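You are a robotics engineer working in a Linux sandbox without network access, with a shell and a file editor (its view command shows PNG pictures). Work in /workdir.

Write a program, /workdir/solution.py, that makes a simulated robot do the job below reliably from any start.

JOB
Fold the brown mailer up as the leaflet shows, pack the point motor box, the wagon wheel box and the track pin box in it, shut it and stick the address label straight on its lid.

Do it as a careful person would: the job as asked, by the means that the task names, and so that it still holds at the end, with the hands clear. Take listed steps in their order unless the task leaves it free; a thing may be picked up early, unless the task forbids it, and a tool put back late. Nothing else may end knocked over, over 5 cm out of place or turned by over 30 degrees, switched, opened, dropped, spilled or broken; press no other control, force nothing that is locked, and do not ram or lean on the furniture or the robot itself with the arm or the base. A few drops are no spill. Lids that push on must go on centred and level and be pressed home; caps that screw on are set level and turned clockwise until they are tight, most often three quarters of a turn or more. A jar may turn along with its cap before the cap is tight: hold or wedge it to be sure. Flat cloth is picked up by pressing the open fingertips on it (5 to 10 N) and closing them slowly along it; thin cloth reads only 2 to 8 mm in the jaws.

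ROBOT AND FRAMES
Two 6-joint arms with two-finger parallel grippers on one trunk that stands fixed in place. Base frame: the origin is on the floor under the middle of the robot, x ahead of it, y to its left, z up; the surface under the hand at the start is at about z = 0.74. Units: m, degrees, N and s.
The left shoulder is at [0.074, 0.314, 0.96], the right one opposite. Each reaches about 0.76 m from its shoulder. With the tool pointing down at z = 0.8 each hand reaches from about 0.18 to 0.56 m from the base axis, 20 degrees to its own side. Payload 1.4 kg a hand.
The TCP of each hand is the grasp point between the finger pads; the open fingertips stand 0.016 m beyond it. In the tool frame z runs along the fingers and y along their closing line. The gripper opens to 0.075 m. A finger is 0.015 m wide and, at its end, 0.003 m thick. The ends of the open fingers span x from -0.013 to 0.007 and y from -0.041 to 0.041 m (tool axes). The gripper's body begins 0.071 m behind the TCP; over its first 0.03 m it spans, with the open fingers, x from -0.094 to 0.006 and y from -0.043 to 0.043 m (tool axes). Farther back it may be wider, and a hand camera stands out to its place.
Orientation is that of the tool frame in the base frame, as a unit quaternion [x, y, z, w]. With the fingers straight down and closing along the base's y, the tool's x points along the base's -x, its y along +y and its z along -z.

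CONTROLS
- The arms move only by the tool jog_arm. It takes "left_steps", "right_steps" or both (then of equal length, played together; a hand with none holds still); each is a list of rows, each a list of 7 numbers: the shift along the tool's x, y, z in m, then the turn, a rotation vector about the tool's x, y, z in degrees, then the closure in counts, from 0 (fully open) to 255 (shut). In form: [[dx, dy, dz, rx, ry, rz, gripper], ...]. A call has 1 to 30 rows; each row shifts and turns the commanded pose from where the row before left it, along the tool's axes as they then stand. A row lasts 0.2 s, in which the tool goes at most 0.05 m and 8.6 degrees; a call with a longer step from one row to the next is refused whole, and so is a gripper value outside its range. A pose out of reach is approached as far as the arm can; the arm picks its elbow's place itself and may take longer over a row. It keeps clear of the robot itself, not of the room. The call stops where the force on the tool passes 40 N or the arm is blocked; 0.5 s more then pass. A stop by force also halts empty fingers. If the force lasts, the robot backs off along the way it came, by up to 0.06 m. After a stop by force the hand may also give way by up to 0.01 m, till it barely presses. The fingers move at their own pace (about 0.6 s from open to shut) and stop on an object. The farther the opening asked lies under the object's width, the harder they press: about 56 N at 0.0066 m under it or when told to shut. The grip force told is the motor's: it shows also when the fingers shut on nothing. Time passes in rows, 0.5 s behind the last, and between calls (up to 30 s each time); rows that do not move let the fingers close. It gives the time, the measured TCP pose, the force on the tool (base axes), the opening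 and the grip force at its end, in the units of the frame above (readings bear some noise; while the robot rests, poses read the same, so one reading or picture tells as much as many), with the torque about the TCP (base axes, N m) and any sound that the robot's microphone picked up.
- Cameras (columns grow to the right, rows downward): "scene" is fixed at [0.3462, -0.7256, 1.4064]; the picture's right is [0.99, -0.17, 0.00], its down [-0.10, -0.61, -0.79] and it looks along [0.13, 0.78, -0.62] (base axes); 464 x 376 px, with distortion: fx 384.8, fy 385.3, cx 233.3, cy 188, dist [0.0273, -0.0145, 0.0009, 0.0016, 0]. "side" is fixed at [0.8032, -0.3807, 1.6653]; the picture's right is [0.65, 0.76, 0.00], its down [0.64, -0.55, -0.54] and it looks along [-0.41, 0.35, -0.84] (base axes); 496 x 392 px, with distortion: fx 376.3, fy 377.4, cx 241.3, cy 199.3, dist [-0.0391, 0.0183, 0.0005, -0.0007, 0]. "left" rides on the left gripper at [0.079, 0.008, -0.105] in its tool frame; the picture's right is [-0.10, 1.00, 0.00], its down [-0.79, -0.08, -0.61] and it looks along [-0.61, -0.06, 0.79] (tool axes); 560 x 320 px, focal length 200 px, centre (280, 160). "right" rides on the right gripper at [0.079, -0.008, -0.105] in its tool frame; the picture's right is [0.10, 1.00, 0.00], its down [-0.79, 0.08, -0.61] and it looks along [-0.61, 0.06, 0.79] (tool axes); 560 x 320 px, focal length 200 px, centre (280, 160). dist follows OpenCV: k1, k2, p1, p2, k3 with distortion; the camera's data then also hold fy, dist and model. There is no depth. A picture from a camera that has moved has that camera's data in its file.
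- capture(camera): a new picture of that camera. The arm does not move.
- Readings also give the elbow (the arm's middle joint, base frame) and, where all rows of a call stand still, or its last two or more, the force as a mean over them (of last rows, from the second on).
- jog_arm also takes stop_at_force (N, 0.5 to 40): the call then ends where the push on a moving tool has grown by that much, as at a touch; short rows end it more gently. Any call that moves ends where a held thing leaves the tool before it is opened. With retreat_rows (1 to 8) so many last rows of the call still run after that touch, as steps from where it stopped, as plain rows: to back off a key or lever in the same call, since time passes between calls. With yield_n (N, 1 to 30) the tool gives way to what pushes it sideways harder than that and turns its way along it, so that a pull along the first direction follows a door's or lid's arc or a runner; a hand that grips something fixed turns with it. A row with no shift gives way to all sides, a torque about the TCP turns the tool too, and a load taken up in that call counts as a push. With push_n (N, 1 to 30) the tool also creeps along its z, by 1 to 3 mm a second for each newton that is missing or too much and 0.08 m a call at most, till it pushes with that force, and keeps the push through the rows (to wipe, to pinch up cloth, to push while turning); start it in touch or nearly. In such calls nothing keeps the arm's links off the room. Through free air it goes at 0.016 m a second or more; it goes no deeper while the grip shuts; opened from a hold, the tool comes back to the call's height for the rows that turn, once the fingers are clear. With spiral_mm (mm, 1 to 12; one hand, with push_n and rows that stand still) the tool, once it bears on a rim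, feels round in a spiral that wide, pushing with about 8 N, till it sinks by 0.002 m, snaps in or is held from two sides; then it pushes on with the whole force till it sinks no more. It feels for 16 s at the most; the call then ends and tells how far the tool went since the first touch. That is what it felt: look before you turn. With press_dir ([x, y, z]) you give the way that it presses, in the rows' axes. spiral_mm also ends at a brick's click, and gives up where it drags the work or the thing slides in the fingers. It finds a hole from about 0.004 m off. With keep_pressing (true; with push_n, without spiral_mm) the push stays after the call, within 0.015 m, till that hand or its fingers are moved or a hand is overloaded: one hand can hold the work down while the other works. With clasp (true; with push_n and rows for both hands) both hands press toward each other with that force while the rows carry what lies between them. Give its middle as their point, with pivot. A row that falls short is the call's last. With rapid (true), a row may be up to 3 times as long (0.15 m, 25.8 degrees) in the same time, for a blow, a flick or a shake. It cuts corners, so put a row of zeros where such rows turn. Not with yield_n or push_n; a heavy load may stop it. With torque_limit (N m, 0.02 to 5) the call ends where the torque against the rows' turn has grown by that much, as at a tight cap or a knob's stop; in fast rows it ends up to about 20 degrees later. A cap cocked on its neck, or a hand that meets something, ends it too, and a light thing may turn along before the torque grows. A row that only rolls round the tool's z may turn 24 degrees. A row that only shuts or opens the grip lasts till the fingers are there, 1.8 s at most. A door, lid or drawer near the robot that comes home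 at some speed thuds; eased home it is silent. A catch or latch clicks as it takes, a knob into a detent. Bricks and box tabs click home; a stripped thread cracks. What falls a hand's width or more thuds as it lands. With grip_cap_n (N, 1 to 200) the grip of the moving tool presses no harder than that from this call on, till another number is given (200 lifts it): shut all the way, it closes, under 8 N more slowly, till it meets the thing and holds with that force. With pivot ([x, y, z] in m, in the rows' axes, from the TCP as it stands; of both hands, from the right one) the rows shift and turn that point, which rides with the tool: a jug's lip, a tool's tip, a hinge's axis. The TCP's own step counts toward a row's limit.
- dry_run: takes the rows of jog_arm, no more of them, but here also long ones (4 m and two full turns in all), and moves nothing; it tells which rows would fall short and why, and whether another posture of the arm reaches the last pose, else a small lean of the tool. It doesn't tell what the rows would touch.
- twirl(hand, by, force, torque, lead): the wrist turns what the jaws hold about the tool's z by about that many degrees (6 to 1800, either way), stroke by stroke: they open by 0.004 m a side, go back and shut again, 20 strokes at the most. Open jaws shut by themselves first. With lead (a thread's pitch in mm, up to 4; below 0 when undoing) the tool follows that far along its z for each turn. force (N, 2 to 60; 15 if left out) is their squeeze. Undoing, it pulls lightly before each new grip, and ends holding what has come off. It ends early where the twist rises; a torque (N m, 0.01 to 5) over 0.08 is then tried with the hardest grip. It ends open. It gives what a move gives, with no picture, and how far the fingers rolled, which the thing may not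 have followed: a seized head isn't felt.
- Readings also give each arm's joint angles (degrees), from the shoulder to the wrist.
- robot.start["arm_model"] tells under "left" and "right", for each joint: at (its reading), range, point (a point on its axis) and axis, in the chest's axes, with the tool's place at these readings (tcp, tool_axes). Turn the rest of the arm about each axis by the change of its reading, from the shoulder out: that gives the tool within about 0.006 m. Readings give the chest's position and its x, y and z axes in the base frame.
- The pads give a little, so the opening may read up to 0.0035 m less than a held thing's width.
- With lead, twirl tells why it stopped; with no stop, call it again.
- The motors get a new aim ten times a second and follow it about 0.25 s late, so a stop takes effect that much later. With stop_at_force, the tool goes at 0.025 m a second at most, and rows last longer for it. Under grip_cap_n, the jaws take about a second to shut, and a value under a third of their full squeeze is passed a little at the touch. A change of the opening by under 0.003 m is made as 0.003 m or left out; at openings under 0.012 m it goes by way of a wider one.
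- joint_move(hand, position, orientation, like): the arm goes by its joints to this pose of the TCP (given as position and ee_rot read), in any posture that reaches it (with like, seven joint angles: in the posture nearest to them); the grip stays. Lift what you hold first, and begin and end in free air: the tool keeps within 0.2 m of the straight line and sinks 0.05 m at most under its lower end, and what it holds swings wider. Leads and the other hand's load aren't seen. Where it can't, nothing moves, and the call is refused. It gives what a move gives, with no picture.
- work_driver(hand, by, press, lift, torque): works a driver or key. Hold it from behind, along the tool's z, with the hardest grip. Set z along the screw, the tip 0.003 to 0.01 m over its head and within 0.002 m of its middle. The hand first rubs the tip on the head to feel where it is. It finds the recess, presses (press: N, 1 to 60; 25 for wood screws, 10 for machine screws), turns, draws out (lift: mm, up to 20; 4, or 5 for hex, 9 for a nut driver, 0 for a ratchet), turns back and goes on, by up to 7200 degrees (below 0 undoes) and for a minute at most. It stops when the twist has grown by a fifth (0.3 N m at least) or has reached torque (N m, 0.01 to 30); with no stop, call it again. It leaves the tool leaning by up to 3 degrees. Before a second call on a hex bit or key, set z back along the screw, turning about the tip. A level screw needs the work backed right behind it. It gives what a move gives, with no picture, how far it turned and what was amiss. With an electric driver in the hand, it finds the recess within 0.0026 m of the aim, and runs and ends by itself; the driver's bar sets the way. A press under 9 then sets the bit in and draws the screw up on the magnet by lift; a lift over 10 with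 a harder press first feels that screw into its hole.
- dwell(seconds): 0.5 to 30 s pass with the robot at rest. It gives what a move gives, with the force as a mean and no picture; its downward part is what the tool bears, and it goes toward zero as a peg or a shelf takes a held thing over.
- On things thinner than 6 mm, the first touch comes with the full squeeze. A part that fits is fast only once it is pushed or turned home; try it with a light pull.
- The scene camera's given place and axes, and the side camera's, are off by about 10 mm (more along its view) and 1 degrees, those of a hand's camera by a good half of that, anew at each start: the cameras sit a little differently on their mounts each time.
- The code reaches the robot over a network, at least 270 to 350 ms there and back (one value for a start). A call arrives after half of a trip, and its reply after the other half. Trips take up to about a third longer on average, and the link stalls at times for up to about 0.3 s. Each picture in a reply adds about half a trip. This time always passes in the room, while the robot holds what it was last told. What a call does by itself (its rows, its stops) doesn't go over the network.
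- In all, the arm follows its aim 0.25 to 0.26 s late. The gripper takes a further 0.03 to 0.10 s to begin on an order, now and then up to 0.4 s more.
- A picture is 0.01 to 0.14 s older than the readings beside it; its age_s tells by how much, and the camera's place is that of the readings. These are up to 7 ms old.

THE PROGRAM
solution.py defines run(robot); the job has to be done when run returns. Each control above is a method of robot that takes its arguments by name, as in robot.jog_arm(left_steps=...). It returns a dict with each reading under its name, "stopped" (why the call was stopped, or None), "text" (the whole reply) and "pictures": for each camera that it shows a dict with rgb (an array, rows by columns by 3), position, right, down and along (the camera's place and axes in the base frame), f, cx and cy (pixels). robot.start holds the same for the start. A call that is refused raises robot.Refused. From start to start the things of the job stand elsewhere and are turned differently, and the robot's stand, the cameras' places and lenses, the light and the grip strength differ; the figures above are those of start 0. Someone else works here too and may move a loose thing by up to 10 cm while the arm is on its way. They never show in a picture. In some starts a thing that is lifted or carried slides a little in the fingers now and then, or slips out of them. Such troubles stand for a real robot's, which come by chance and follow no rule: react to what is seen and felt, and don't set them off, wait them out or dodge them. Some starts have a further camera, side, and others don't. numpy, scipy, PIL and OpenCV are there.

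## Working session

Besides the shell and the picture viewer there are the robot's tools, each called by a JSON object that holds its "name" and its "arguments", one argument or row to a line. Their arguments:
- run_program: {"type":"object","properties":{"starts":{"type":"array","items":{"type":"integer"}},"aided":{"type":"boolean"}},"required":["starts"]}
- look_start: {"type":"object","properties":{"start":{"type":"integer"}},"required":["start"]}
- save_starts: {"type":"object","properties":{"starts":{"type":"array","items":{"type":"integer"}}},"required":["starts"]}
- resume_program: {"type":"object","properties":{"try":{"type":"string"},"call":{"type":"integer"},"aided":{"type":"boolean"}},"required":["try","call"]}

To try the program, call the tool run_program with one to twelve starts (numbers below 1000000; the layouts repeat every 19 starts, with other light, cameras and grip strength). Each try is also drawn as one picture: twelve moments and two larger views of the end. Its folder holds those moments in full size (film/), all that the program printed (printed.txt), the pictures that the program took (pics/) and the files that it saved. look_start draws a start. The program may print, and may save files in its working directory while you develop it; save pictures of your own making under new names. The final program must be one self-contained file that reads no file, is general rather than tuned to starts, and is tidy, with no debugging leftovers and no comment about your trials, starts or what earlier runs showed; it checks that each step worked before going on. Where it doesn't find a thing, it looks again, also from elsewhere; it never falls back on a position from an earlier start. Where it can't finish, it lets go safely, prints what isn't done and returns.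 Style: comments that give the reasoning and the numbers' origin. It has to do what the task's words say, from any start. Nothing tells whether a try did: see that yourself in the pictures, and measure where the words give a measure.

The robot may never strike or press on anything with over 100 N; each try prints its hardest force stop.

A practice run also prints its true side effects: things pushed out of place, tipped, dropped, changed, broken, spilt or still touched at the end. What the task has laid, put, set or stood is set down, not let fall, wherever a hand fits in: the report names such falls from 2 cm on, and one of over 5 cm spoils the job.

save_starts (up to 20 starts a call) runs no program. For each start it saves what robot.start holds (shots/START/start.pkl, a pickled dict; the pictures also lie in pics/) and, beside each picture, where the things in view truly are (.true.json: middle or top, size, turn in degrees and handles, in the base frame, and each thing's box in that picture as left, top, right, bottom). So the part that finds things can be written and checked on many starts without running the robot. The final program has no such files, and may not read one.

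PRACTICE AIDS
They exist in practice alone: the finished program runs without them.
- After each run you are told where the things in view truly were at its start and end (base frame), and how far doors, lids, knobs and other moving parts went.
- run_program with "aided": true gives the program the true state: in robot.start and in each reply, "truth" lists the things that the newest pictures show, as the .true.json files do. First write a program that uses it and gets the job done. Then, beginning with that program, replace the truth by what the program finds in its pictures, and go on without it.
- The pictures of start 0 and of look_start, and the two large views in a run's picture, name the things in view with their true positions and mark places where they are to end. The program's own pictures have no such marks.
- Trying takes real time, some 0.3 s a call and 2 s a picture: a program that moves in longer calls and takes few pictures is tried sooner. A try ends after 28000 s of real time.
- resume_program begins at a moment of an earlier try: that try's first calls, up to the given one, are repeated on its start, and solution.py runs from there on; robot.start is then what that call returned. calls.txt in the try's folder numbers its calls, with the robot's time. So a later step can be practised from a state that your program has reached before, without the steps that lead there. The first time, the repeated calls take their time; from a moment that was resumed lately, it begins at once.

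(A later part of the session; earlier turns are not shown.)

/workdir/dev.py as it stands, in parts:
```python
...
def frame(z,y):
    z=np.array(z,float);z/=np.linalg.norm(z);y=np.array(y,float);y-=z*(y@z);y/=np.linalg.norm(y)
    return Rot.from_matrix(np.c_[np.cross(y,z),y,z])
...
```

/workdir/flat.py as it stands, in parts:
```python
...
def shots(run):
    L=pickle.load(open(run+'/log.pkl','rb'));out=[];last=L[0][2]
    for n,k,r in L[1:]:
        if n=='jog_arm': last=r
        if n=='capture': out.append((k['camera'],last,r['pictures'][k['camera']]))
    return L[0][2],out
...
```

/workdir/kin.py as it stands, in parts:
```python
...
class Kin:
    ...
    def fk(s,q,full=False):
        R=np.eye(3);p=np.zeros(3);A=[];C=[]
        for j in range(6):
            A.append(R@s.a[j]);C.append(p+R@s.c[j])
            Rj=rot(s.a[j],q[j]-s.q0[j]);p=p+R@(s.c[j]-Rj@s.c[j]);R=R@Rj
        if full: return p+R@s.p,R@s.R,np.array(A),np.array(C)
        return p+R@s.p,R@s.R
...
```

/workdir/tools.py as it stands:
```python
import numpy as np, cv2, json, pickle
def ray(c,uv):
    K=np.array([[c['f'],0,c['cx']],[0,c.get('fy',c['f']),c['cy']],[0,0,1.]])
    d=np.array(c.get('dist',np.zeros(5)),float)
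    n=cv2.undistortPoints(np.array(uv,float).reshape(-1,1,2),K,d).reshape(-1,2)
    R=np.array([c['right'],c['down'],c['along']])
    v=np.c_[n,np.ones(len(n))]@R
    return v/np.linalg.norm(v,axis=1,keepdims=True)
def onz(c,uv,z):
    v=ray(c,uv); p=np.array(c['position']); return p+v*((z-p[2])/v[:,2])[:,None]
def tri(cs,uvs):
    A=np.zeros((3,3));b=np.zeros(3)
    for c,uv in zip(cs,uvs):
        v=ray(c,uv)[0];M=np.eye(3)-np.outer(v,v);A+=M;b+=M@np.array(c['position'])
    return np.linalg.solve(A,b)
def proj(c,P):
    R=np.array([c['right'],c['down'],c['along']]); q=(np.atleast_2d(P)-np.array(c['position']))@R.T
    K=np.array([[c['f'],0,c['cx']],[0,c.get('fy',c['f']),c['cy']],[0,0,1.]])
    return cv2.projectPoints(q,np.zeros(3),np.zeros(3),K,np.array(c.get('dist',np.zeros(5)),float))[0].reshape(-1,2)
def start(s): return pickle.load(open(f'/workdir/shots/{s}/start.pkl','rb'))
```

View /workdir/v/a.png

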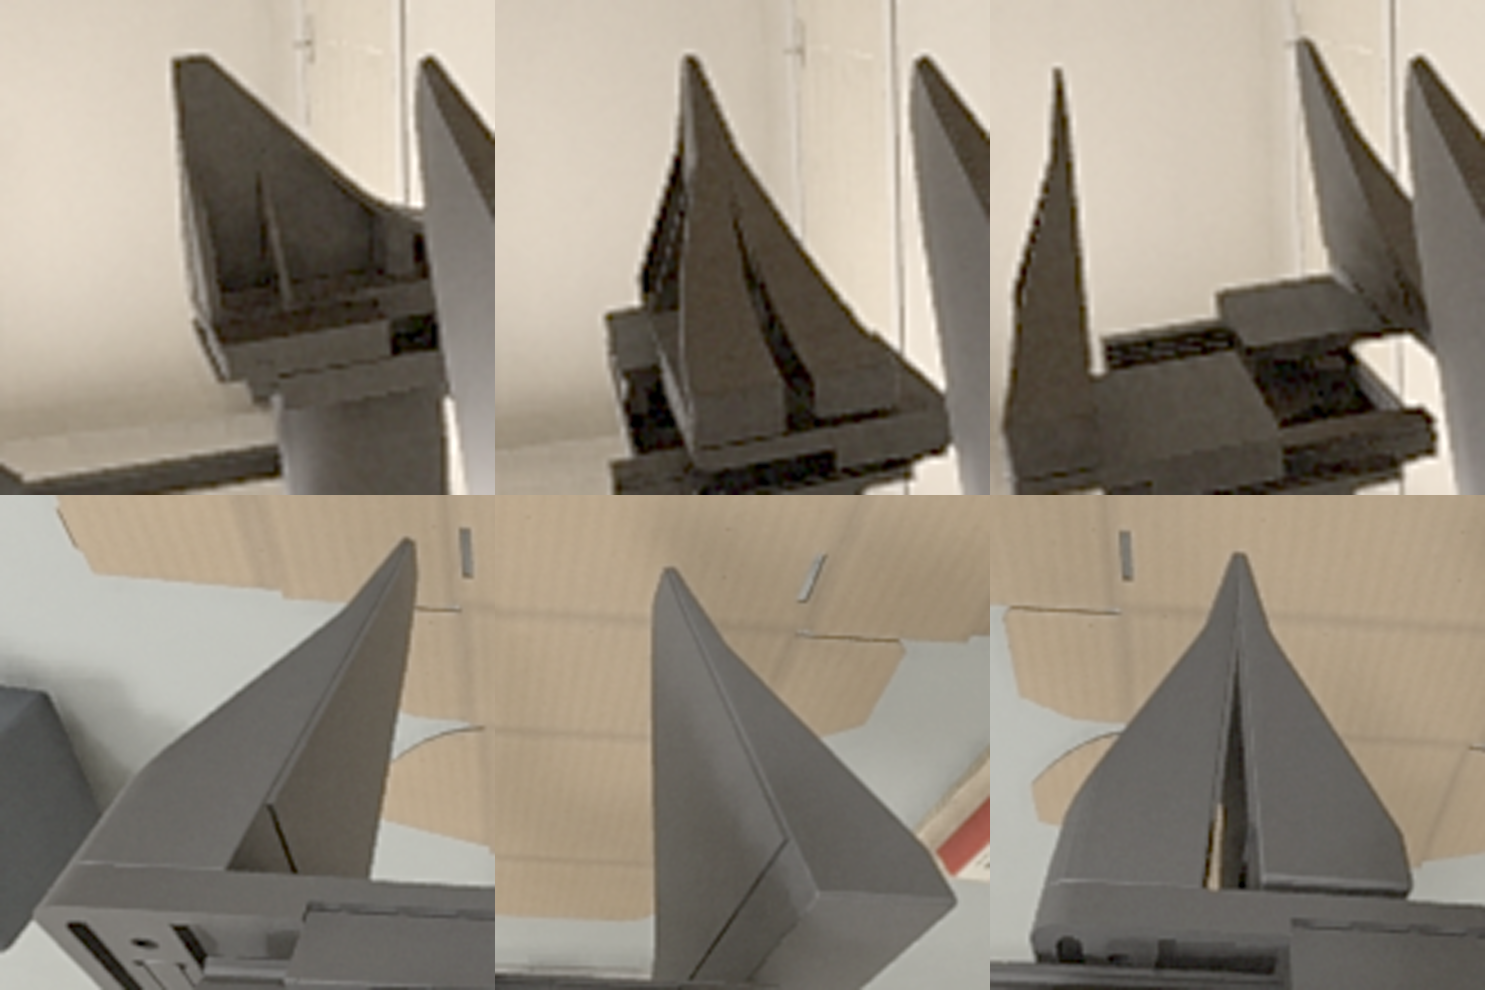

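```bash
cd /workdir; cat > t6.py <<'EOF'
from flat import *
from kin import *
S,sh=shots('runs/004_start0')
def mount(h):
    s=1 if h=='left' else -1
    al=np.array([-0.609,-0.0598*s,0.791]);rt=np.array([-0.0977*s,0.9952,0]);al/=np.linalg.norm(al);rt-=al*(rt@al);rt/=np.linalg.norm(rt)
    return dict(position=np.array([0.079,0.008*s,-0.1047]),right=rt,down=np.cross(al,rt),along=al,f=200.,cx=280.,cy=160.)
M={'left':[],'right':[]}
for s in range(19):
    d=start(s)
    for h in M:
        p,R=Kin(d['arm_model'][h],d['chest position']).fk(np.radians(d['arm_model'][h]['at'])[J]);c=d['pictures'][h]
        M[h].append(np.r_[R.T@(c['position']-p),R.T@c['right'],R.T@c['along']])
for h in M: print(h,np.mean(M[h],0).round(4).tolist(),np.std(M[h],0).round(4)[:6])
c=mount('right')
obs={'apex':[(-1,75,221,139.3),(1,75,333.3,149),(-1,0,277.2,144),(1,0,278.8,144)],'kink':[(-1,75,198.3,163.3),(1,75,350.7,173.3),(-1,0,266.7,170),(1,0,285.7,171.7)],
'sh':[(-1,75,131.7,216.7),(1,75,418.3,240),(-1,0,222.3,226.7),(1,0,332.3,238.3)],'in':[(-1,75,223.7,150),(1,75,328.3,161.7)]}
for k,o in obs.items():
    f=lambda x:np.concatenate([proj(c,np.array([x[0],s*(w/2+x[1])+x[3],x[2]])/1000)[0]-(u-.33,v-.33) for s,w,u,v in o]+[[x[1]*(1 if k=='in' else 0)]])
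    r=least_squares(f,[0,0,0,0.]);print(k,r.x.round(1),r.fun.round(1))
EOF
python3 t6.py
```

```text
left [0.0793, 0.0078, -0.1041, -0.0974, 0.9952, 0.0001, -0.6091, -0.0597, 0.7908] [0.    0.    0.    0.001 0.    0.001]
right [0.0791, -0.0076, -0.1053, 0.0976, 0.9952, 0.0001, -0.6092, 0.0596, 0.7908] [0.001 0.001 0.001 0.001 0.    0.001]
apex [ 5.3  0.5  8.7 -2.3] [-0.1  0.1 -0.  -0.3  0.1  0.   0.   0.2  0. ]
kink [  6.3   5.4 -19.1  -3.2] [ 0.   0.5 -0.1  1.9 -0.  -1.1  0.  -1.3  0. ]
sh [  3.8  23.5 -55.8  -0.9] [-1.6  5.4 -1.4 -1.7  1.3  0.7  1.7 -4.7  0. ]
in [-5.5 -0.  10.  -2.2] [-0.1  1.7  0.1 -1.7 -0. ]
```

```bash
cd /workdir; cat > t7.py <<'EOF'
from flat import *
def mount(h):
    s=1 if h=='left' else -1
    al=np.array([-0.6092,-0.0597*s,0.7908]);rt=np.array([-0.0975*s,0.9952,0]);al/=np.linalg.norm(al);rt-=al*(rt@al);rt/=np.linalg.norm(rt)
    return dict(position=np.array([0.0792,0.0077*s,-0.1041 if s>0 else -0.1053]),right=rt,down=np.cross(al,rt),along=al,f=200.,cx=280.,cy=160.)
from PIL import Image
out=[];T=[]
for s in range(19):
    d=start(s)
    for h in('left','right'):
        im=d['pictures'][h]['rgb'];g=cv2.GaussianBlur(im.astype(np.float32).sum(2),(0,0),0.6)
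        ref=np.median(g[230:240,345:375]);bg=np.median(g[100:130,200:360])
        m=(g<(ref*1.3+bg*0.7)/2).astype(np.uint8);n,lab=cv2.connectedComponents(m);big=lab==lab[300,280]
        tips=[]
        for x0,x1 in((190,280),(280,370)):
            ys,xs=np.nonzero(big[110:200,x0:x1]);y=ys.min();tips.append((xs[ys<=y+1].mean()+x0,y+110-0.5))
        c=mount(h)
        f=lambda x:np.concatenate([proj(c,np.array([x[0],sg*38.2+x[1],x[2]])/1000)[0]-t for sg,t in zip((-1,1),tips)])
        r=least_squares(f,[0,0,0.]);T.append(np.r_[r.x,abs(r.fun).max()])
T=np.array(T);print(T[::2].round(0).T,T[1::2].round(0).T,sep='\n');ok=T[:,3]<1.5;print(T[ok].mean(0),T[ok].std(0),ok.sum())
EOF
python3 t7.py | tr -s ' ' | tr -d '.'
```

```text
[[ 25 13 4 17 26 13 8 13 7 21 3 16 14 -4 23 10 4 27 24]
 [ 10 9 -2 4 9 -0 5 -2 1 9 2 -4 -3 8 4 -1 1 10 13]
 [ -7 17 10 6 -16 8 11 7 18 2 19 11 11 42 6 8 13 -9 0]
 [ 15 0 1 17 3 0 1 0 1 14 0 4 0 5 8 0 1 13 9]]
[[ 6 9 3 7 8 12 11 8 20 5 7 8 11 -2 3 -26 3 -1 20]
 [ -2 0 5 2 0 2 -5 -0 1 1 -4 3 -5 -1 -1 15 -3 -3 5]
 [ 8 11 9 23 15 11 3 8 5 18 17 12 17 20 18 131 15 19 10]
 [ 0 0 0 1 0 0 1 0 0 0 1 0 0 1 1 6 0 0 0]]
[ 8109 0191 12848 0414] [5164 3181 4944 0327] 28
```

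```bash
cd /workdir; cat > fing.py <<'EOF'
from flat import *
def mount(h,t=(0,0,0)):
    s=1 if h=='left' else -1
    al=np.array([-0.6092,-0.0597*s,0.7908]);rt=np.array([-0.0975*s,0.9952,0]);al/=np.linalg.norm(al);rt-=al*(rt@al);rt/=np.linalg.norm(rt)
    return dict(position=np.array([0.0792,0.0077*s,-0.1041 if s>0 else -0.1053])+np.array(t)/1000,right=rt,down=np.cross(al,rt),along=al,f=200.,cx=280.,cy=160.)
V0=np.array([[6,1,13],[7,5.4,-15],[5,23.5,-52],[-4,0,13],[-35,2,-22]],float)
def segs(V,w):
    P=[];Tn=[];Sg=[]
    for s in(-1,1):
        E=[(0,1,.1,.85,8,1),(1,2,.1,.85,12,1)]+([(3,4,.1,.9,8,-1)] if w>55 else [])
        for a,b,t0,t1,n,o in E:
            for t in np.linspace(t0,t1,n):
                P.append((V[a]+(V[b]-V[a])*t+[0,w/2,0])*[1,s,1]);Tn.append((V[b]-V[a])*[1,s,1]);Sg.append([o*s,0])
        for _ in range(2): P.append((V[0]*[1,0.6,1]+[0,w/2,0])*[1,s,1]);Tn.append([0,1,0]);Sg.append([0,-1])
    Tn=np.array(Tn,float);return np.array(P)/1000,Tn/np.linalg.norm(Tn,axis=1,keepdims=True),np.array(Sg)
def meas(g,c,V,w,rng):
    P,T,Sg=segs(V,w);a=proj(c,P);t=proj(c,P+T*.001)-a;n=np.c_[t[:,1],-t[:,0]];n/=np.linalg.norm(n,axis=1,keepdims=True);n*=np.sign((n*Sg).sum(1))[:,None]
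    s=np.arange(-rng-1,rng+1.01,.25);uv=(a[:,None]+n[:,None]*s[None,:,None]).astype(np.float32);v=cv2.remap(g,uv[...,0],uv[...,1],cv2.INTER_CUBIC)
    d=v[:,6:]-v[:,:-6];k=d.argmax(1);return a+n*s[k+3][:,None],n,d.max(1)>25
def gray(c): return cv2.GaussianBlur(c['rgb'][...,0].astype(np.float32),(0,0),.6)
def init(g,h,V,w):
    gx=cv2.Sobel(g,-1,1,0);gy=cv2.Sobel(g,-1,0,1);P,T,Sg=segs(V,w);c=mount(h);a=proj(c,P);t=proj(c,P+T*.001)-a;n=np.c_[t[:,1],-t[:,0]];n/=np.linalg.norm(n,axis=1,keepdims=True);n*=np.sign((n*Sg).sum(1))[:,None]
    G=np.stack(np.meshgrid(*[np.arange(-14,14.1,1.4)]*3),-1).reshape(-1,3);R=np.array([c['right'],c['down'],c['along']])
    q=(P[None]-c['position']-G[:,None]/1000)@R.T;u=(q[...,0]/q[...,2]*200+280).astype(np.float32);v=(q[...,1]/q[...,2]*200+160).astype(np.float32)
    sc=np.tanh((cv2.remap(gx,u,v,1)*n[:,0]+cv2.remap(gy,u,v,1)*n[:,1])/120).sum(1);return G[sc.argmax()]
if __name__=='__main__':
    sets=[]
    S,sh=shots('runs/004_start0');sets.append(('right',[(gray(c),r['right_gripper_width']*1000) for h,r,c in sh[:5]+sh[10:13]]))
    for s in range(19):
        d=start(s)
        for h in('left','right'): sets.append((h,[(gray(d['pictures'][h]),75.)]))
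    V=V0.copy();Ts=np.array([init(ims[0][0],h,V,ims[0][1]) for h,ims in sets])
    for rng in(4,2.5,1.5,1.5):
        Ms=[[meas(g,mount(h,t),V,w,rng) for g,w in ims] for (h,ims),t in zip(sets,Ts)]
        def parts(z):
            V_=z[:15].reshape(5,3);T_=z[15:].reshape(-1,3)
            return [np.concatenate([(((proj(mount(h,t),segs(V_,w)[0])-m)*n).sum(1))*ok for (g,w),(m,n,ok) in zip(ims,M)]) for (h,ims),t,M in zip(sets,T_,Ms)]
        r=least_squares(lambda z:np.r_[np.concatenate(parts(z)),z[15:]*0.03,(z[:15]-V0.ravel())*0.02],np.r_[V.ravel(),Ts.ravel()],loss='cauchy',f_scale=.5,max_nfev=8)
        V=r.x[:15].reshape(5,3);Ts=r.x[15:].reshape(-1,3)
    print(V.round(1).tolist());print(Ts.round(0).T.tolist(),Ts.mean(0),Ts.std(0));print([round(float(np.median(abs(p[p!=0]))),2) if (p!=0).any() else -1 for p in parts(r.x)]);print(Ts[:3])
EOF
time python3 fing.py | tr -d ','
```

```text
[[7.7 1.6 12.6] [7.7 6.3 -13.5] [7.6 23.9 -55.5] [-1.7 -1.1 15.6] [-36.8 0.4 -24.1]]
[[2.0 6.0 2.0 -5.0 -2.0 3.0 4.0 5.0 1.0 0.0 -1.0 -6.0 -4.0 -1.0 -4.0 -5.0 -0.0 5.0 -12.0 7.0 3.0 4.0 0.0 -6.0 -0.0 -6.0 -3.0 0.0 11.0 -6.0 5.0 -3.0 -2.0 4.0 4.0 1.0 9.0 -1.0 -12.0] [2.0 0.0 2.0 -8.0 -1.0 3.0 -5.0 0.0 -2.0 3.0 0.0 -0.0 -2.0 -5.0 5.0 2.0 0.0 2.0 -2.0 -1.0 -1.0 -2.0 3.0 4.0 -3.0 3.0 4.0 -1.0 1.0 0.0 1.0 2.0 10.0 -1.0 3.0 -0.0 3.0 -7.0 -5.0] [5.0 -1.0 4.0 -4.0 1.0 3.0 4.0 5.0 -10.0 4.0 -3.0 4.0 1.0 2.0 9.0 6.0 4.0 -12.0 8.0 -4.0 -7.0 -6.0 -4.0 2.0 1.0 2.0 -4.0 -4.0 -8.0 -2.0 -5.0 5.0 6.0 0.0 -3.0 3.0 -7.0 -1.0 2.0]] [-0.143  0.162 -0.099] [5.029 3.381 5.031]
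[0.23 0.21 0.11 0.34 0.22 0.19 0.13 0.05 0.09 0.3 0.16 0.21 0.12 0.24 0.24 0.08 0.23 0.09 0.2 0.16 0.13 0.14 0.32 0.27 0.04 0.17 0.23 0.33 0.22 0.19 0.22 0.18 0.31 0.24 0.2 0.29 0.15 0.18 0.25]
[[ 1.543  2.237  5.368]
 [ 6.36   0.478 -0.526]
 [ 2.172  2.206  4.311]]
real	0m54.621s
user	0m56.850s
sys	0m0.216s
```

```bash
cd /workdir; mkdir -p src; cat > src/a_geom.py <<'EOF'
import cv2
import numpy as np
from scipy.spatial.transform import Rotation

# Lengths are in mm and angles in degrees unless a name says otherwise; poses are 4 x 4 matrices.
TABLE = 740.0                       # height of the table top, from the task
HANDS = ("left", "right")
SIDE = {"left": 1, "right": -1}     # sign of y on each hand's own side
UP = np.array([0.0, 0.0, 1.0])


class Trouble(Exception):
    """A step did not work and cannot be put right."""


# ---------------------------------------------------------------- poses

def unit(v):
    v = np.asarray(v, float)
    return v / np.maximum(np.linalg.norm(v, axis=-1, keepdims=True), 1e-12)


def turn(vector):
    """Rotation matrix of a rotation vector in degrees."""
    return cv2.Rodrigues(np.radians(np.asarray(vector, float)))[0]


def turn_of(R):
    """Rotation vector, in degrees, of a rotation matrix."""
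    return Rotation.from_matrix(R[:3, :3]).as_rotvec(degrees=True)


def pose(p=(0, 0, 0), R=np.eye(3)):
    T = np.eye(4)
    T[:3, :3], T[:3, 3] = R, p
    return T


def shift(x):
    """Pose of three shifts and a rotation vector."""
    return pose(x[:3], turn(x[3:6]))


def about(point, axis, angle):
    R = turn(np.multiply(axis, angle))
    return pose(point - R @ point, R)


def inverse(T):
    return pose(-T[:3, :3].T @ T[:3, 3], T[:3, :3].T)


def carry(T, points):
    return np.asarray(points, float) @ T[:3, :3].T + T[:3, 3]


def gap(A, B):
    """Shift and turn (outer axes) that lead from pose A to pose B."""
    return np.r_[B[:3, 3] - A[:3, 3], turn_of(B[:3, :3] @ A[:3, :3].T)]


def between(A, B, t):
    d = gap(A, B) * t
    return pose(A[:3, 3] + d[:3], turn(d[3:]) @ A[:3, :3])


def level(x, y, yaw, z=TABLE):
    return pose((x, y, z), turn((0, 0, yaw)))


def yaw_of(T):
    return np.degrees(np.arctan2(T[1, 0], T[0, 0]))


def wrap(angle, period=360.0):
    return (angle + period / 2) % period - period / 2


def sind(a):
    return np.sin(np.radians(a))


def cosd(a):
    return np.cos(np.radians(a))


def slopes(f, x, step=0.02):
    """Value and Jacobian of f at x, by forward differences."""
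    y = f(x)
    return y, np.stack([(f(x + step * e) - y) / step for e in np.eye(len(x))], -1)


# ---------------------------------------------------------------- cameras

class View:
    """One picture with its lens and the camera's pose (x right, y down, z along)."""

    def __init__(self, picture):
        self.rgb = np.asarray(picture["rgb"], np.uint8)
        axes = np.array([picture["right"], picture["down"], picture["along"]], float).T
        self.told = pose(np.multiply(picture["position"], 1000), Rotation.from_matrix(axes).as_matrix())
        self.pose = self.told
        self.f = np.array([picture["f"], picture.get("fy", picture["f"])], float)
        self.centre = np.array([picture["cx"], picture["cy"]], float)
        self.dist = np.asarray(picture.get("dist", np.zeros(5)), float)
        self.smooth = cv2.GaussianBlur(self.rgb.astype(np.float32), (0, 0), 0.7)
        self.hidden = np.zeros(self.rgb.shape[:2], np.uint8)   # pixels that the robot covers
        self.hand = None

    def pixels(self, points, camera=None):
        q = carry(inverse(self.pose if camera is None else camera), points)
        n = q[..., :2] / np.maximum(q[..., 2:], 1.0)
        if self.dist.any():
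            k1, k2, p1, p2, k3 = self.dist[:5]
            x, y = n[..., 0], n[..., 1]
            r2 = np.minimum(x * x + y * y, 1.5)    # the polynomial folds back far outside the picture
            k = 1 + r2 * (k1 + r2 * (k2 + r2 * k3))
            n = np.stack([x * k + 2 * p1 * x * y + p2 * (r2 + 2 * x * x),
                          y * k + p1 * (r2 + 2 * y * y) + 2 * p2 * x * y], -1)
        return n * self.f + self.centre

    def depth(self, points):
        return (np.asarray(points, float) - self.pose[:3, 3]) @ self.pose[:3, 2]

    def on_plane(self, pixels, z):
        K = np.array([[self.f[0], 0, self.centre[0]], [0, self.f[1], self.centre[1]], [0, 0, 1]])
        n = cv2.undistortPoints(np.asarray(pixels, float).reshape(-1, 1, 2), K, self.dist).reshape(-1, 2)
        rays = np.c_[n, np.ones(len(n))] @ self.pose[:3, :3].T
        return self.pose[:3, 3] + rays * ((z - self.pose[2, 3]) / np.minimum(rays[:, 2:], -1e-3))

    def sample(self, uv, image=None):
        uv = np.clip(uv, -1e4, 1e4).astype(np.float32)
        flat = uv.reshape(-1, uv.shape[-2], 2)
        image = self.smooth if image is None else image
        out = cv2.remap(image, flat[..., 0], flat[..., 1], cv2.INTER_LINEAR, borderMode=cv2.BORDER_REPLICATE)
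        return out.reshape(uv.shape[:-1] + image.shape[2:])

    def shows(self, uv, margin=2):
        """Which of these pixels lie in the picture and are not covered by the robot."""
        h, w = self.hidden.shape
        inside = (uv[..., 0] > margin) & (uv[..., 0] < w - 1 - margin)
        inside &= (uv[..., 1] > margin) & (uv[..., 1] < h - 1 - margin)
        ij = np.clip(np.round(uv), 0, [w - 1, h - 1]).astype(int)
        return inside & (self.hidden[ij[..., 1], ij[..., 0]] == 0)
EOF
cat > src/b_arm.py <<'EOF'


# ---------------------------------------------------------------- the arms

JOINTS = [0, 1, 3, 4, 5, 6]         # the third of the seven readings is no joint
TIP = np.array([3.0, 0.0, 16.0])    # middle of the shut fingertips' end, in the tool frame
OPEN = 75.0

# A finger as its own camera sees it (x, thickness, z): tip, kink and shoulder on the straight
# edge that faces the camera, then two points of the sloping edge behind.
FINGER = np.array([[7.7, 1.6, 12.6], [7.7, 6.3, -13.5], [7.6, 23.9, -55.5], [-1.7, -1.1, 15.6], [-36.8, 0.4, -24.1]])

# What the readings leave out, six numbers each: joint offsets, sag per N m of weight, shift and
# turn of the arm's foot, shift and turn of the camera's mount. The spreads follow the task's text.
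ERROR_SPREAD = np.array([1.5, 1.5, 1.5, 1.5, 1.5, 1.5, 0.01, 0.1, 0.2, 1.0, 1.0, 1.0,
                         4, 4, 4, 1, 1, 1, 5, 5, 5, 0.5, 0.5, 0.5])


def block(x, y, z):
    return np.array([(a, b, c) for a in x for b in y for c in z], float)


def hand_parts(opening):
    """The hand as convex pieces in the tool frame: fingers, body, motor, camera stalk, camera."""
    parts = []
    for s in (1, -1):
        end = [(8, 0, 16), (-2, 0, 16), (8, 2, 16), (-2, 2, 16)]
        kink = [(8, 0, -13), (-27, 0, -13), (8, 6.5, -13), (-27, 4, -13)]
        root = [(8, 0, -56), (-66, 0, -56), (8, 24, -56), (-66, 20, -56)]
        foot = [(8, 0, -72), (-92, 0, -72), (8, 25, -72), (-92, 25, -72)]
        for a, b in ((end, kink), (kink, root), (root, foot)):
            parts.append((np.array(a + b, float) + (0, opening / 2, 0)) * (1, s, 1))
    ring = [(-44 + 30 * cosd(a), 30 * sind(a), z) for a in range(0, 360, 45) for z in (-101, -200)]
    return parts + [block((-94, 8), (-45, 45), (-101, -66)), np.array(ring),
                    block((-20, 85), (-6, 6), (-122, -108)), block((70, 102), (-20, 20), (-130, -98))]


class Arm:
    """One arm: its kinematics as read, and the errors that turn a reading into the true pose."""

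    def __init__(self, name, start):
        self.name, self.side = name, SIDE[name]
        model, chest = start["arm_model"][name], np.array(start["chest position"]) * 1000
        self.axes = unit(np.array(model["axis"])[JOINTS])
        self.points = np.array(model["point"])[JOINTS] * 1000 + chest
        self.at = np.array(model["at"], float)[JOINTS]
        self.limits = np.array(model["range"], float)[JOINTS]
        tool_axes = Rotation.from_matrix(np.array(model["tool_axes"]).T).as_matrix()
        self.tool = pose(np.array(model["tcp"]) * 1000 + chest, tool_axes)
        self.lens = inverse(self.tool) @ View(start["pictures"][name]).told
        self.errors = np.zeros(24)
        self.take(start)
        self.command, self.aim_q = self.read, self.q
        self.grip = self.opening

    def take(self, reply):
        """Note the readings of a reply."""
        n = self.name
        self.q = np.array(reply[n + "_joint angles"], float)[JOINTS]
        self.read = pose(np.array(reply[n + "_position"]) * 1000, self.chain(self.q)[0][:3, :3])
        self.force = np.array(reply.get(n + "_mean force", reply[n + "_ft_force"]), float)
        self.opening = reply[n + "_gripper_width"] * 1000

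    def chain(self, q):
        """Tool pose, joint axes and points on them at the joint angles q."""
        T, axes, points = np.eye(4), [], []
        for axis, point, angle in zip(self.axes, self.points, q - self.at):
            axes.append(T[:3, :3] @ axis)
            points.append(carry(T, point))
            T = T @ about(point, axis, angle)
        return T @ self.tool, np.array(axes), np.array(points)

    def weight(self, q):
        """Torque of the links' weight on each joint, with rough masses for an arm of this size."""
        T, axes, at = self.chain(q)
        middles = np.array([at[0], (at[1] + at[2]) / 2, (at[2] + at[3]) / 2, at[4], at[5], carry(T, (-35, 0, -110))])
        newtons = np.triu(np.tile([0, 14.0, 10.0, 4.5, 4.0, 7.0], (6, 1)))
        levers = (newtons @ middles - newtons.sum(1)[:, None] * at) / 1000
        return (np.cross(levers, -UP) * axes).sum(1)

    def true(self, q, errors=None, weight=None):
        e = self.errors if errors is None else errors
        weight = self.weight(q) if weight is None else weight
        foot = pose(self.points[0]) @ shift(e[12:18]) @ pose(-self.points[0])
        return foot @ self.chain(q + e[:6] + e[6:12] * weight)[0]

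    def mount(self, errors=None):
        e = self.errors if errors is None else errors
        return pose(self.lens[:3, 3] + e[18:21], turn(e[21:24]) @ self.lens[:3, :3])

    def now(self):
        """True tool pose; the position reading is finer than the joint readings, so it is kept."""
        T = self.true(self.q)
        T[:3, 3] += self.read[:3, 3] - self.chain(self.q)[0][:3, 3]
        return T

    def solve(self, target, q):
        """Joint readings that bring the tool truly to the target, and what is then still amiss (mm)."""
        q, scale = np.array(q, float), np.r_[1, 1, 1, 3, 3, 3]   # a degree counts like 3 mm
        for _ in range(40):
            miss = gap(self.true(q), target) * scale
            if miss @ miss < 0.003:
                break
            T, axes, at = self.chain(q)
            J = np.r_[np.cross(axes, T[:3, 3] - at).T * np.pi / 180, 3 * axes.T]
            free = np.ones(6, bool)
            for _ in range(2):      # a joint at its end drops out, the others make up for it
                step = np.linalg.solve((J * free).T @ (J * free) + 0.003 * np.eye(6), (J * free).T @ miss)
                free &= (q + step > self.low() - 1e-6) | (q > self.low() + 0.01)
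                free &= (q + step < self.high() + 1e-6) | (q < self.high() - 0.01)
            before, q = q, np.clip(q + step * min(1, 25 / max(abs(step).max(), 1e-9)), self.low(), self.high())
            if abs(q - before).max() < 0.003:
                break
        return q, np.linalg.norm(miss)

    def low(self):
        return np.maximum(self.limits[:, 0] + 1.5, [-180, -90, 22, -90, 0, -180])   # the elbow is straight at 14

    def high(self):
        return self.limits[:, 1] - 1.5

    def reach(self, target):
        """Like solve, from a seed that faces the target."""
        way = target[:2, 3] - self.points[0, :2]
        first = -self.side * np.degrees(np.arctan2(way[1], way[0]))
        return min((self.solve(target, [first, 40, 70, 55, 90, roll]) for roll in (-60, 60)), key=lambda r: r[1])

    def shape(self, q=None, opening=None):
        """The whole arm as convex pieces in the base frame."""
        q = self.q if q is None else q
        T, _, at = self.chain(q)
        true = self.true(q)
        parts = [carry(true, p) for p in hand_parts(self.opening if opening is None else opening)]
        ball = np.r_[np.eye(3), -np.eye(3), block((-.58, .58), (-.58, .58), (-.58, .58))]
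        wrist = carry(T, (-44, 0, -167))
        for a, b, radius in ((at[0], at[1], 55), (at[1], at[2], 50), (at[2], at[3], 62), (at[3], at[4], 48), (at[4], wrist, 48)):
            parts.append(np.r_[a + radius * ball, b + radius * ball] + true[:3, 3] - T[:3, 3])
        return parts


def tool(point, lean=(0, 0), facing=0.0, on=TIP):
    """Tool pose with its point `on` at `point`.

    The fingers hang down with the camera behind them, are turned by `facing` about the vertical,
    and then leant so that they point toward the level vector `lean` by as many degrees as it is long.
    """
    R = turn((lean[1], -lean[0], 0)) @ turn((0, 0, facing)) @ np.diag([-1.0, 1.0, -1.0])
    return pose(np.asarray(point, float) - R @ np.asarray(on, float), R)


class Rig:
    """Moves the hands through true poses and takes pictures."""

    def __init__(self, robot):
        self.robot = robot
        self.arms = {h: Arm(h, robot.start) for h in HANDS}
        self.fixed = {c: np.zeros(6) for c in ("scene", "side") if c in robot.start["pictures"]}
        self.reply = robot.start

    def note(self, reply):
        self.reply = reply
        for arm in self.arms.values():
            arm.take(reply)
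        return reply

    def look(self, camera):
        view = View(self.robot.capture(camera=camera)["pictures"][camera])
        view.name = camera
        if camera in self.arms:
            arm = self.arms[camera]
            view.hand, view.q, view.opening = camera, arm.q, arm.opening
            view.pose = arm.now() @ arm.mount()
        else:
            view.pose = view.told @ shift(self.fixed[camera])
        for arm in self.arms.values():
            for part in arm.shape()[:8 if arm.name == camera else None]:
                cover(view, part)
        view.hidden = cv2.dilate(view.hidden, np.ones((7, 7), np.uint8))
        return view

    def play(self, paths, **options):
        """Run paths of (joint readings, opening), one entry a row; returns why it stopped, if it did."""
        count = max(len(p) for p in paths.values())
        for first in range(0, count, 30):
            rows, ends = {}, {}
            for hand, path in paths.items():
                arm, rows[hand + "_steps"] = self.arms[hand], []
                at = arm.command
                for i in range(first, min(first + 30, count)):
                    q, opening = path[min(i, len(path) - 1)]
                    to = arm.chain(q)[0]
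                    step = inverse(at) @ to
                    counts = round(255 * (1 - np.clip(opening / OPEN, 0, 1)))
                    rows[hand + "_steps"].append([*map(float, step[:3, 3] / 1000), *map(float, turn_of(step)), int(counts)])
                    at = to
                ends[hand] = at, q, opening
            stopped = self.note(self.robot.jog_arm(**rows, **options))["stopped"]
            for hand, end in ends.items():
                arm = self.arms[hand]
                arm.command, arm.aim_q, arm.grip = (arm.read, arm.q, end[2]) if stopped else end
            if stopped:
                return stopped
        return None

    def plan(self, hand, keys, speed=120.0, spin=36.0, on=TIP, slack=6.0):
        """Rows that lead the point `on` in straight lines through the keys: poses or (pose, opening)."""
        arm = self.arms[hand]
        q, opening, at = arm.aim_q, arm.grip, arm.true(arm.aim_q) @ pose(on)
        path = []
        for key in keys:
            target, wanted = key if isinstance(key, tuple) else (key, opening)
            target = target @ pose(on)
            d = gap(at, target)
            count = int(np.ceil(max(np.linalg.norm(d[:3]) / min(speed, 200), np.linalg.norm(d[3:]) / spin, 0.01) * 5 - 0.01))
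            for i in range(1, count + 1):
                q, miss = arm.solve(between(at, target, i / count) @ pose(-on), q)
                path.append((q, opening + (wanted - opening) * i / count))
            if miss > slack:
                raise Trouble(f"the {hand} hand cannot reach {np.round(target[:3, 3])}, by {miss:.0f} mm")
            at, opening = target, wanted
        return self.thin(arm, path)

    @staticmethod
    def thin(arm, path):
        """Split rows that exceed the allowed 50 mm or 8.6 degrees, or swing a joint by over 12 degrees."""
        out, at, q0 = [], arm.command, arm.aim_q
        for q, opening in path:
            to = arm.chain(q)[0]
            d = gap(at, to)
            count = int(np.ceil(max(np.linalg.norm(d[:3]) / 44, np.linalg.norm(d[3:]) / 7.8, abs(q - q0).max() / 12, 0.1)))
            out += [(q0 + (q - q0) * i / count, opening) for i in range(1, count + 1)]
            at, q0 = to, q
        return out

    def go(self, hand, *keys, speed=120.0, on=TIP, slack=6.0, **options):
        return self.play({hand: self.plan(hand, keys, speed, on=on, slack=slack)}, **options)

    def swing(self, hand, target, opening=None):
        """Go through free air by even joint motion, which meets no joint's end on the way."""
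        arm = self.arms[hand]
        q, miss = arm.reach(target)
        if miss > 25:
            raise Trouble(f"the {hand} hand cannot reach {np.round(target[:3, 3])}, by {miss:.0f} mm")
        steps = [(arm.aim_q + (q - arm.aim_q) * t, arm.grip if opening is None else opening) for t in (0.5, 1.0)]
        return self.play({hand: self.thin(arm, steps)})

    def settle(self, hand, within=0.8, tries=3):
        """In free air, take out what the joints' friction has left between command and reading."""
        arm = self.arms[hand]
        wanted, q = arm.chain(arm.aim_q)[0], arm.aim_q
        for _ in range(tries):
            miss = gap(arm.read @ pose(TIP), wanted @ pose(TIP))
            if np.linalg.norm(miss[:3]) < within and np.linalg.norm(miss[3:]) < 1:
                break
            arm.command, arm.aim_q = arm.read, arm.q
            self.play({hand: self.thin(arm, [(q, arm.grip)])})

    def grasp(self, hand, opening, **options):
        arm = self.arms[hand]
        return self.play({hand: [(arm.aim_q, opening)]}, **options)


def cover(view, part):
    """Mark the pixels that a convex piece covers; what lies behind the lens is cut off first."""
    depth = view.depth(part) - 5
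    ahead, behind = part[depth > 0], part[depth <= 0]
    if len(ahead):
        t = (depth[depth > 0][:, None] / (depth[depth > 0][:, None] - depth[depth <= 0][None]))[..., None]
        cut = (ahead[:, None] + t * (behind[None] - ahead[:, None])).reshape(-1, 3)
        uv = np.clip(view.pixels(np.r_[ahead, cut]), -2e4, 2e4)
        cv2.fillConvexPoly(view.hidden, cv2.convexHull(np.round(uv).astype(np.int32)), 1)
EOF
cat > src/c_mailer.py <<'EOF'


# ---------------------------------------------------------------- the mailer

# The mailer's frame lies on the table under the middle of its floor: x runs from the front wall
# to the lid, y to the left. The blank's measures are taken from pictures of it lying flat.
CARD = 3.0
HALF_X, HALF_Y = 56.5, 93.3         # the floor, crease to crease
WALL = 73.2                         # height of a wall, crease to crease
EAR_Y, LID_Y, LID = 90.0, 82.0, 110.0
STRIP, INNER = 6.8, 71.0            # the top and the inner leaf of a side wall


def mirrored(half):
    return half + [(x, -y) for x, y in half[::-1]]


def blank():
    """Panels as name: (parent, point on the crease, crease axis, convex outline), parents first."""
    mid, back, top = CARD / 2, HALF_X + WALL, HALF_Y + WALL
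    panels = {"floor": (None, None, None, mirrored([(-HALF_X, HALF_Y), (HALF_X, HALF_Y)])),
              "front": ("floor", (-HALF_X, 0, mid), (0, 1, 0), mirrored([(-129.1, EAR_Y), (-HALF_X, EAR_Y)])),
              "back": ("floor", (HALF_X, 0, mid), (0, -1, 0), mirrored([(HALF_X, EAR_Y), (back, EAR_Y)])),
              "lid": ("back", (back, 0, mid), (0, -1, 0), mirrored([(back, LID_Y), (back + LID, LID_Y)])),
              "tuck": ("lid", (back + LID, 0, mid), (0, -1, 0),
                       mirrored([(back + LID, 77.4), (290, 77.4), (302.6, 72.3), (307.9, 59.5)]))}
    ear = [(60.5, EAR_Y), (60.5, 142.1), (111.5, 142.1), (126.3, 118), (127.3, EAR_Y)]
    wing = [(133, LID_Y), (138, 100), (151, 121.5), (165, 134.5), (181, 146), (211, 146), (234, LID_Y)]
    for hand, s in SIDE.items():
        for name, parent, y, outline in (
                ("front ear", "front", EAR_Y, [(-x, y) for x, y in ear]),
                ("back ear", "back", EAR_Y, ear),
                ("outer", "floor", HALF_Y, [(-58, HALF_Y), (-58, top), (58, top), (58, HALF_Y)]),
                ("top", hand + " outer", top, [(-53, top), (-53, top + STRIP), (53, top + STRIP), (53, top)]),
                ("inner", hand + " top", top + STRIP, [(-52.7, top + STRIP), (-51.8, top + STRIP + INNER),
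                                                       (51.8, top + STRIP + INNER), (52.7, top + STRIP)]),
                ("wing", "lid", LID_Y, wing)):
            panels[f"{hand} {name}"] = (parent, (0, s * y, mid), (s, 0, 0), [(a, s * b) for a, b in outline])
    # Outlines run anticlockwise, so that an edge's outward normal lies to its right.
    return {n: (p, None if c is None else np.array(c, float), a,
                cv2.convexHull(np.array(o, np.float32))[:, 0].astype(float)) for n, (p, c, a, o) in panels.items()}


PANELS = blank()
CREASES = [n for n in PANELS if n != "floor"]


def unfold(angles):
    """Pose of every panel in the mailer's frame, from a dict of crease angles (flat where none is given)."""
    poses = {}
    for name, (parent, point, axis, _) in PANELS.items():
        poses[name] = np.eye(4) if parent is None else poses[parent] @ about(point, axis, angles.get(name, 0.0))
    return poses
EOF
```

```text
(no output)
```

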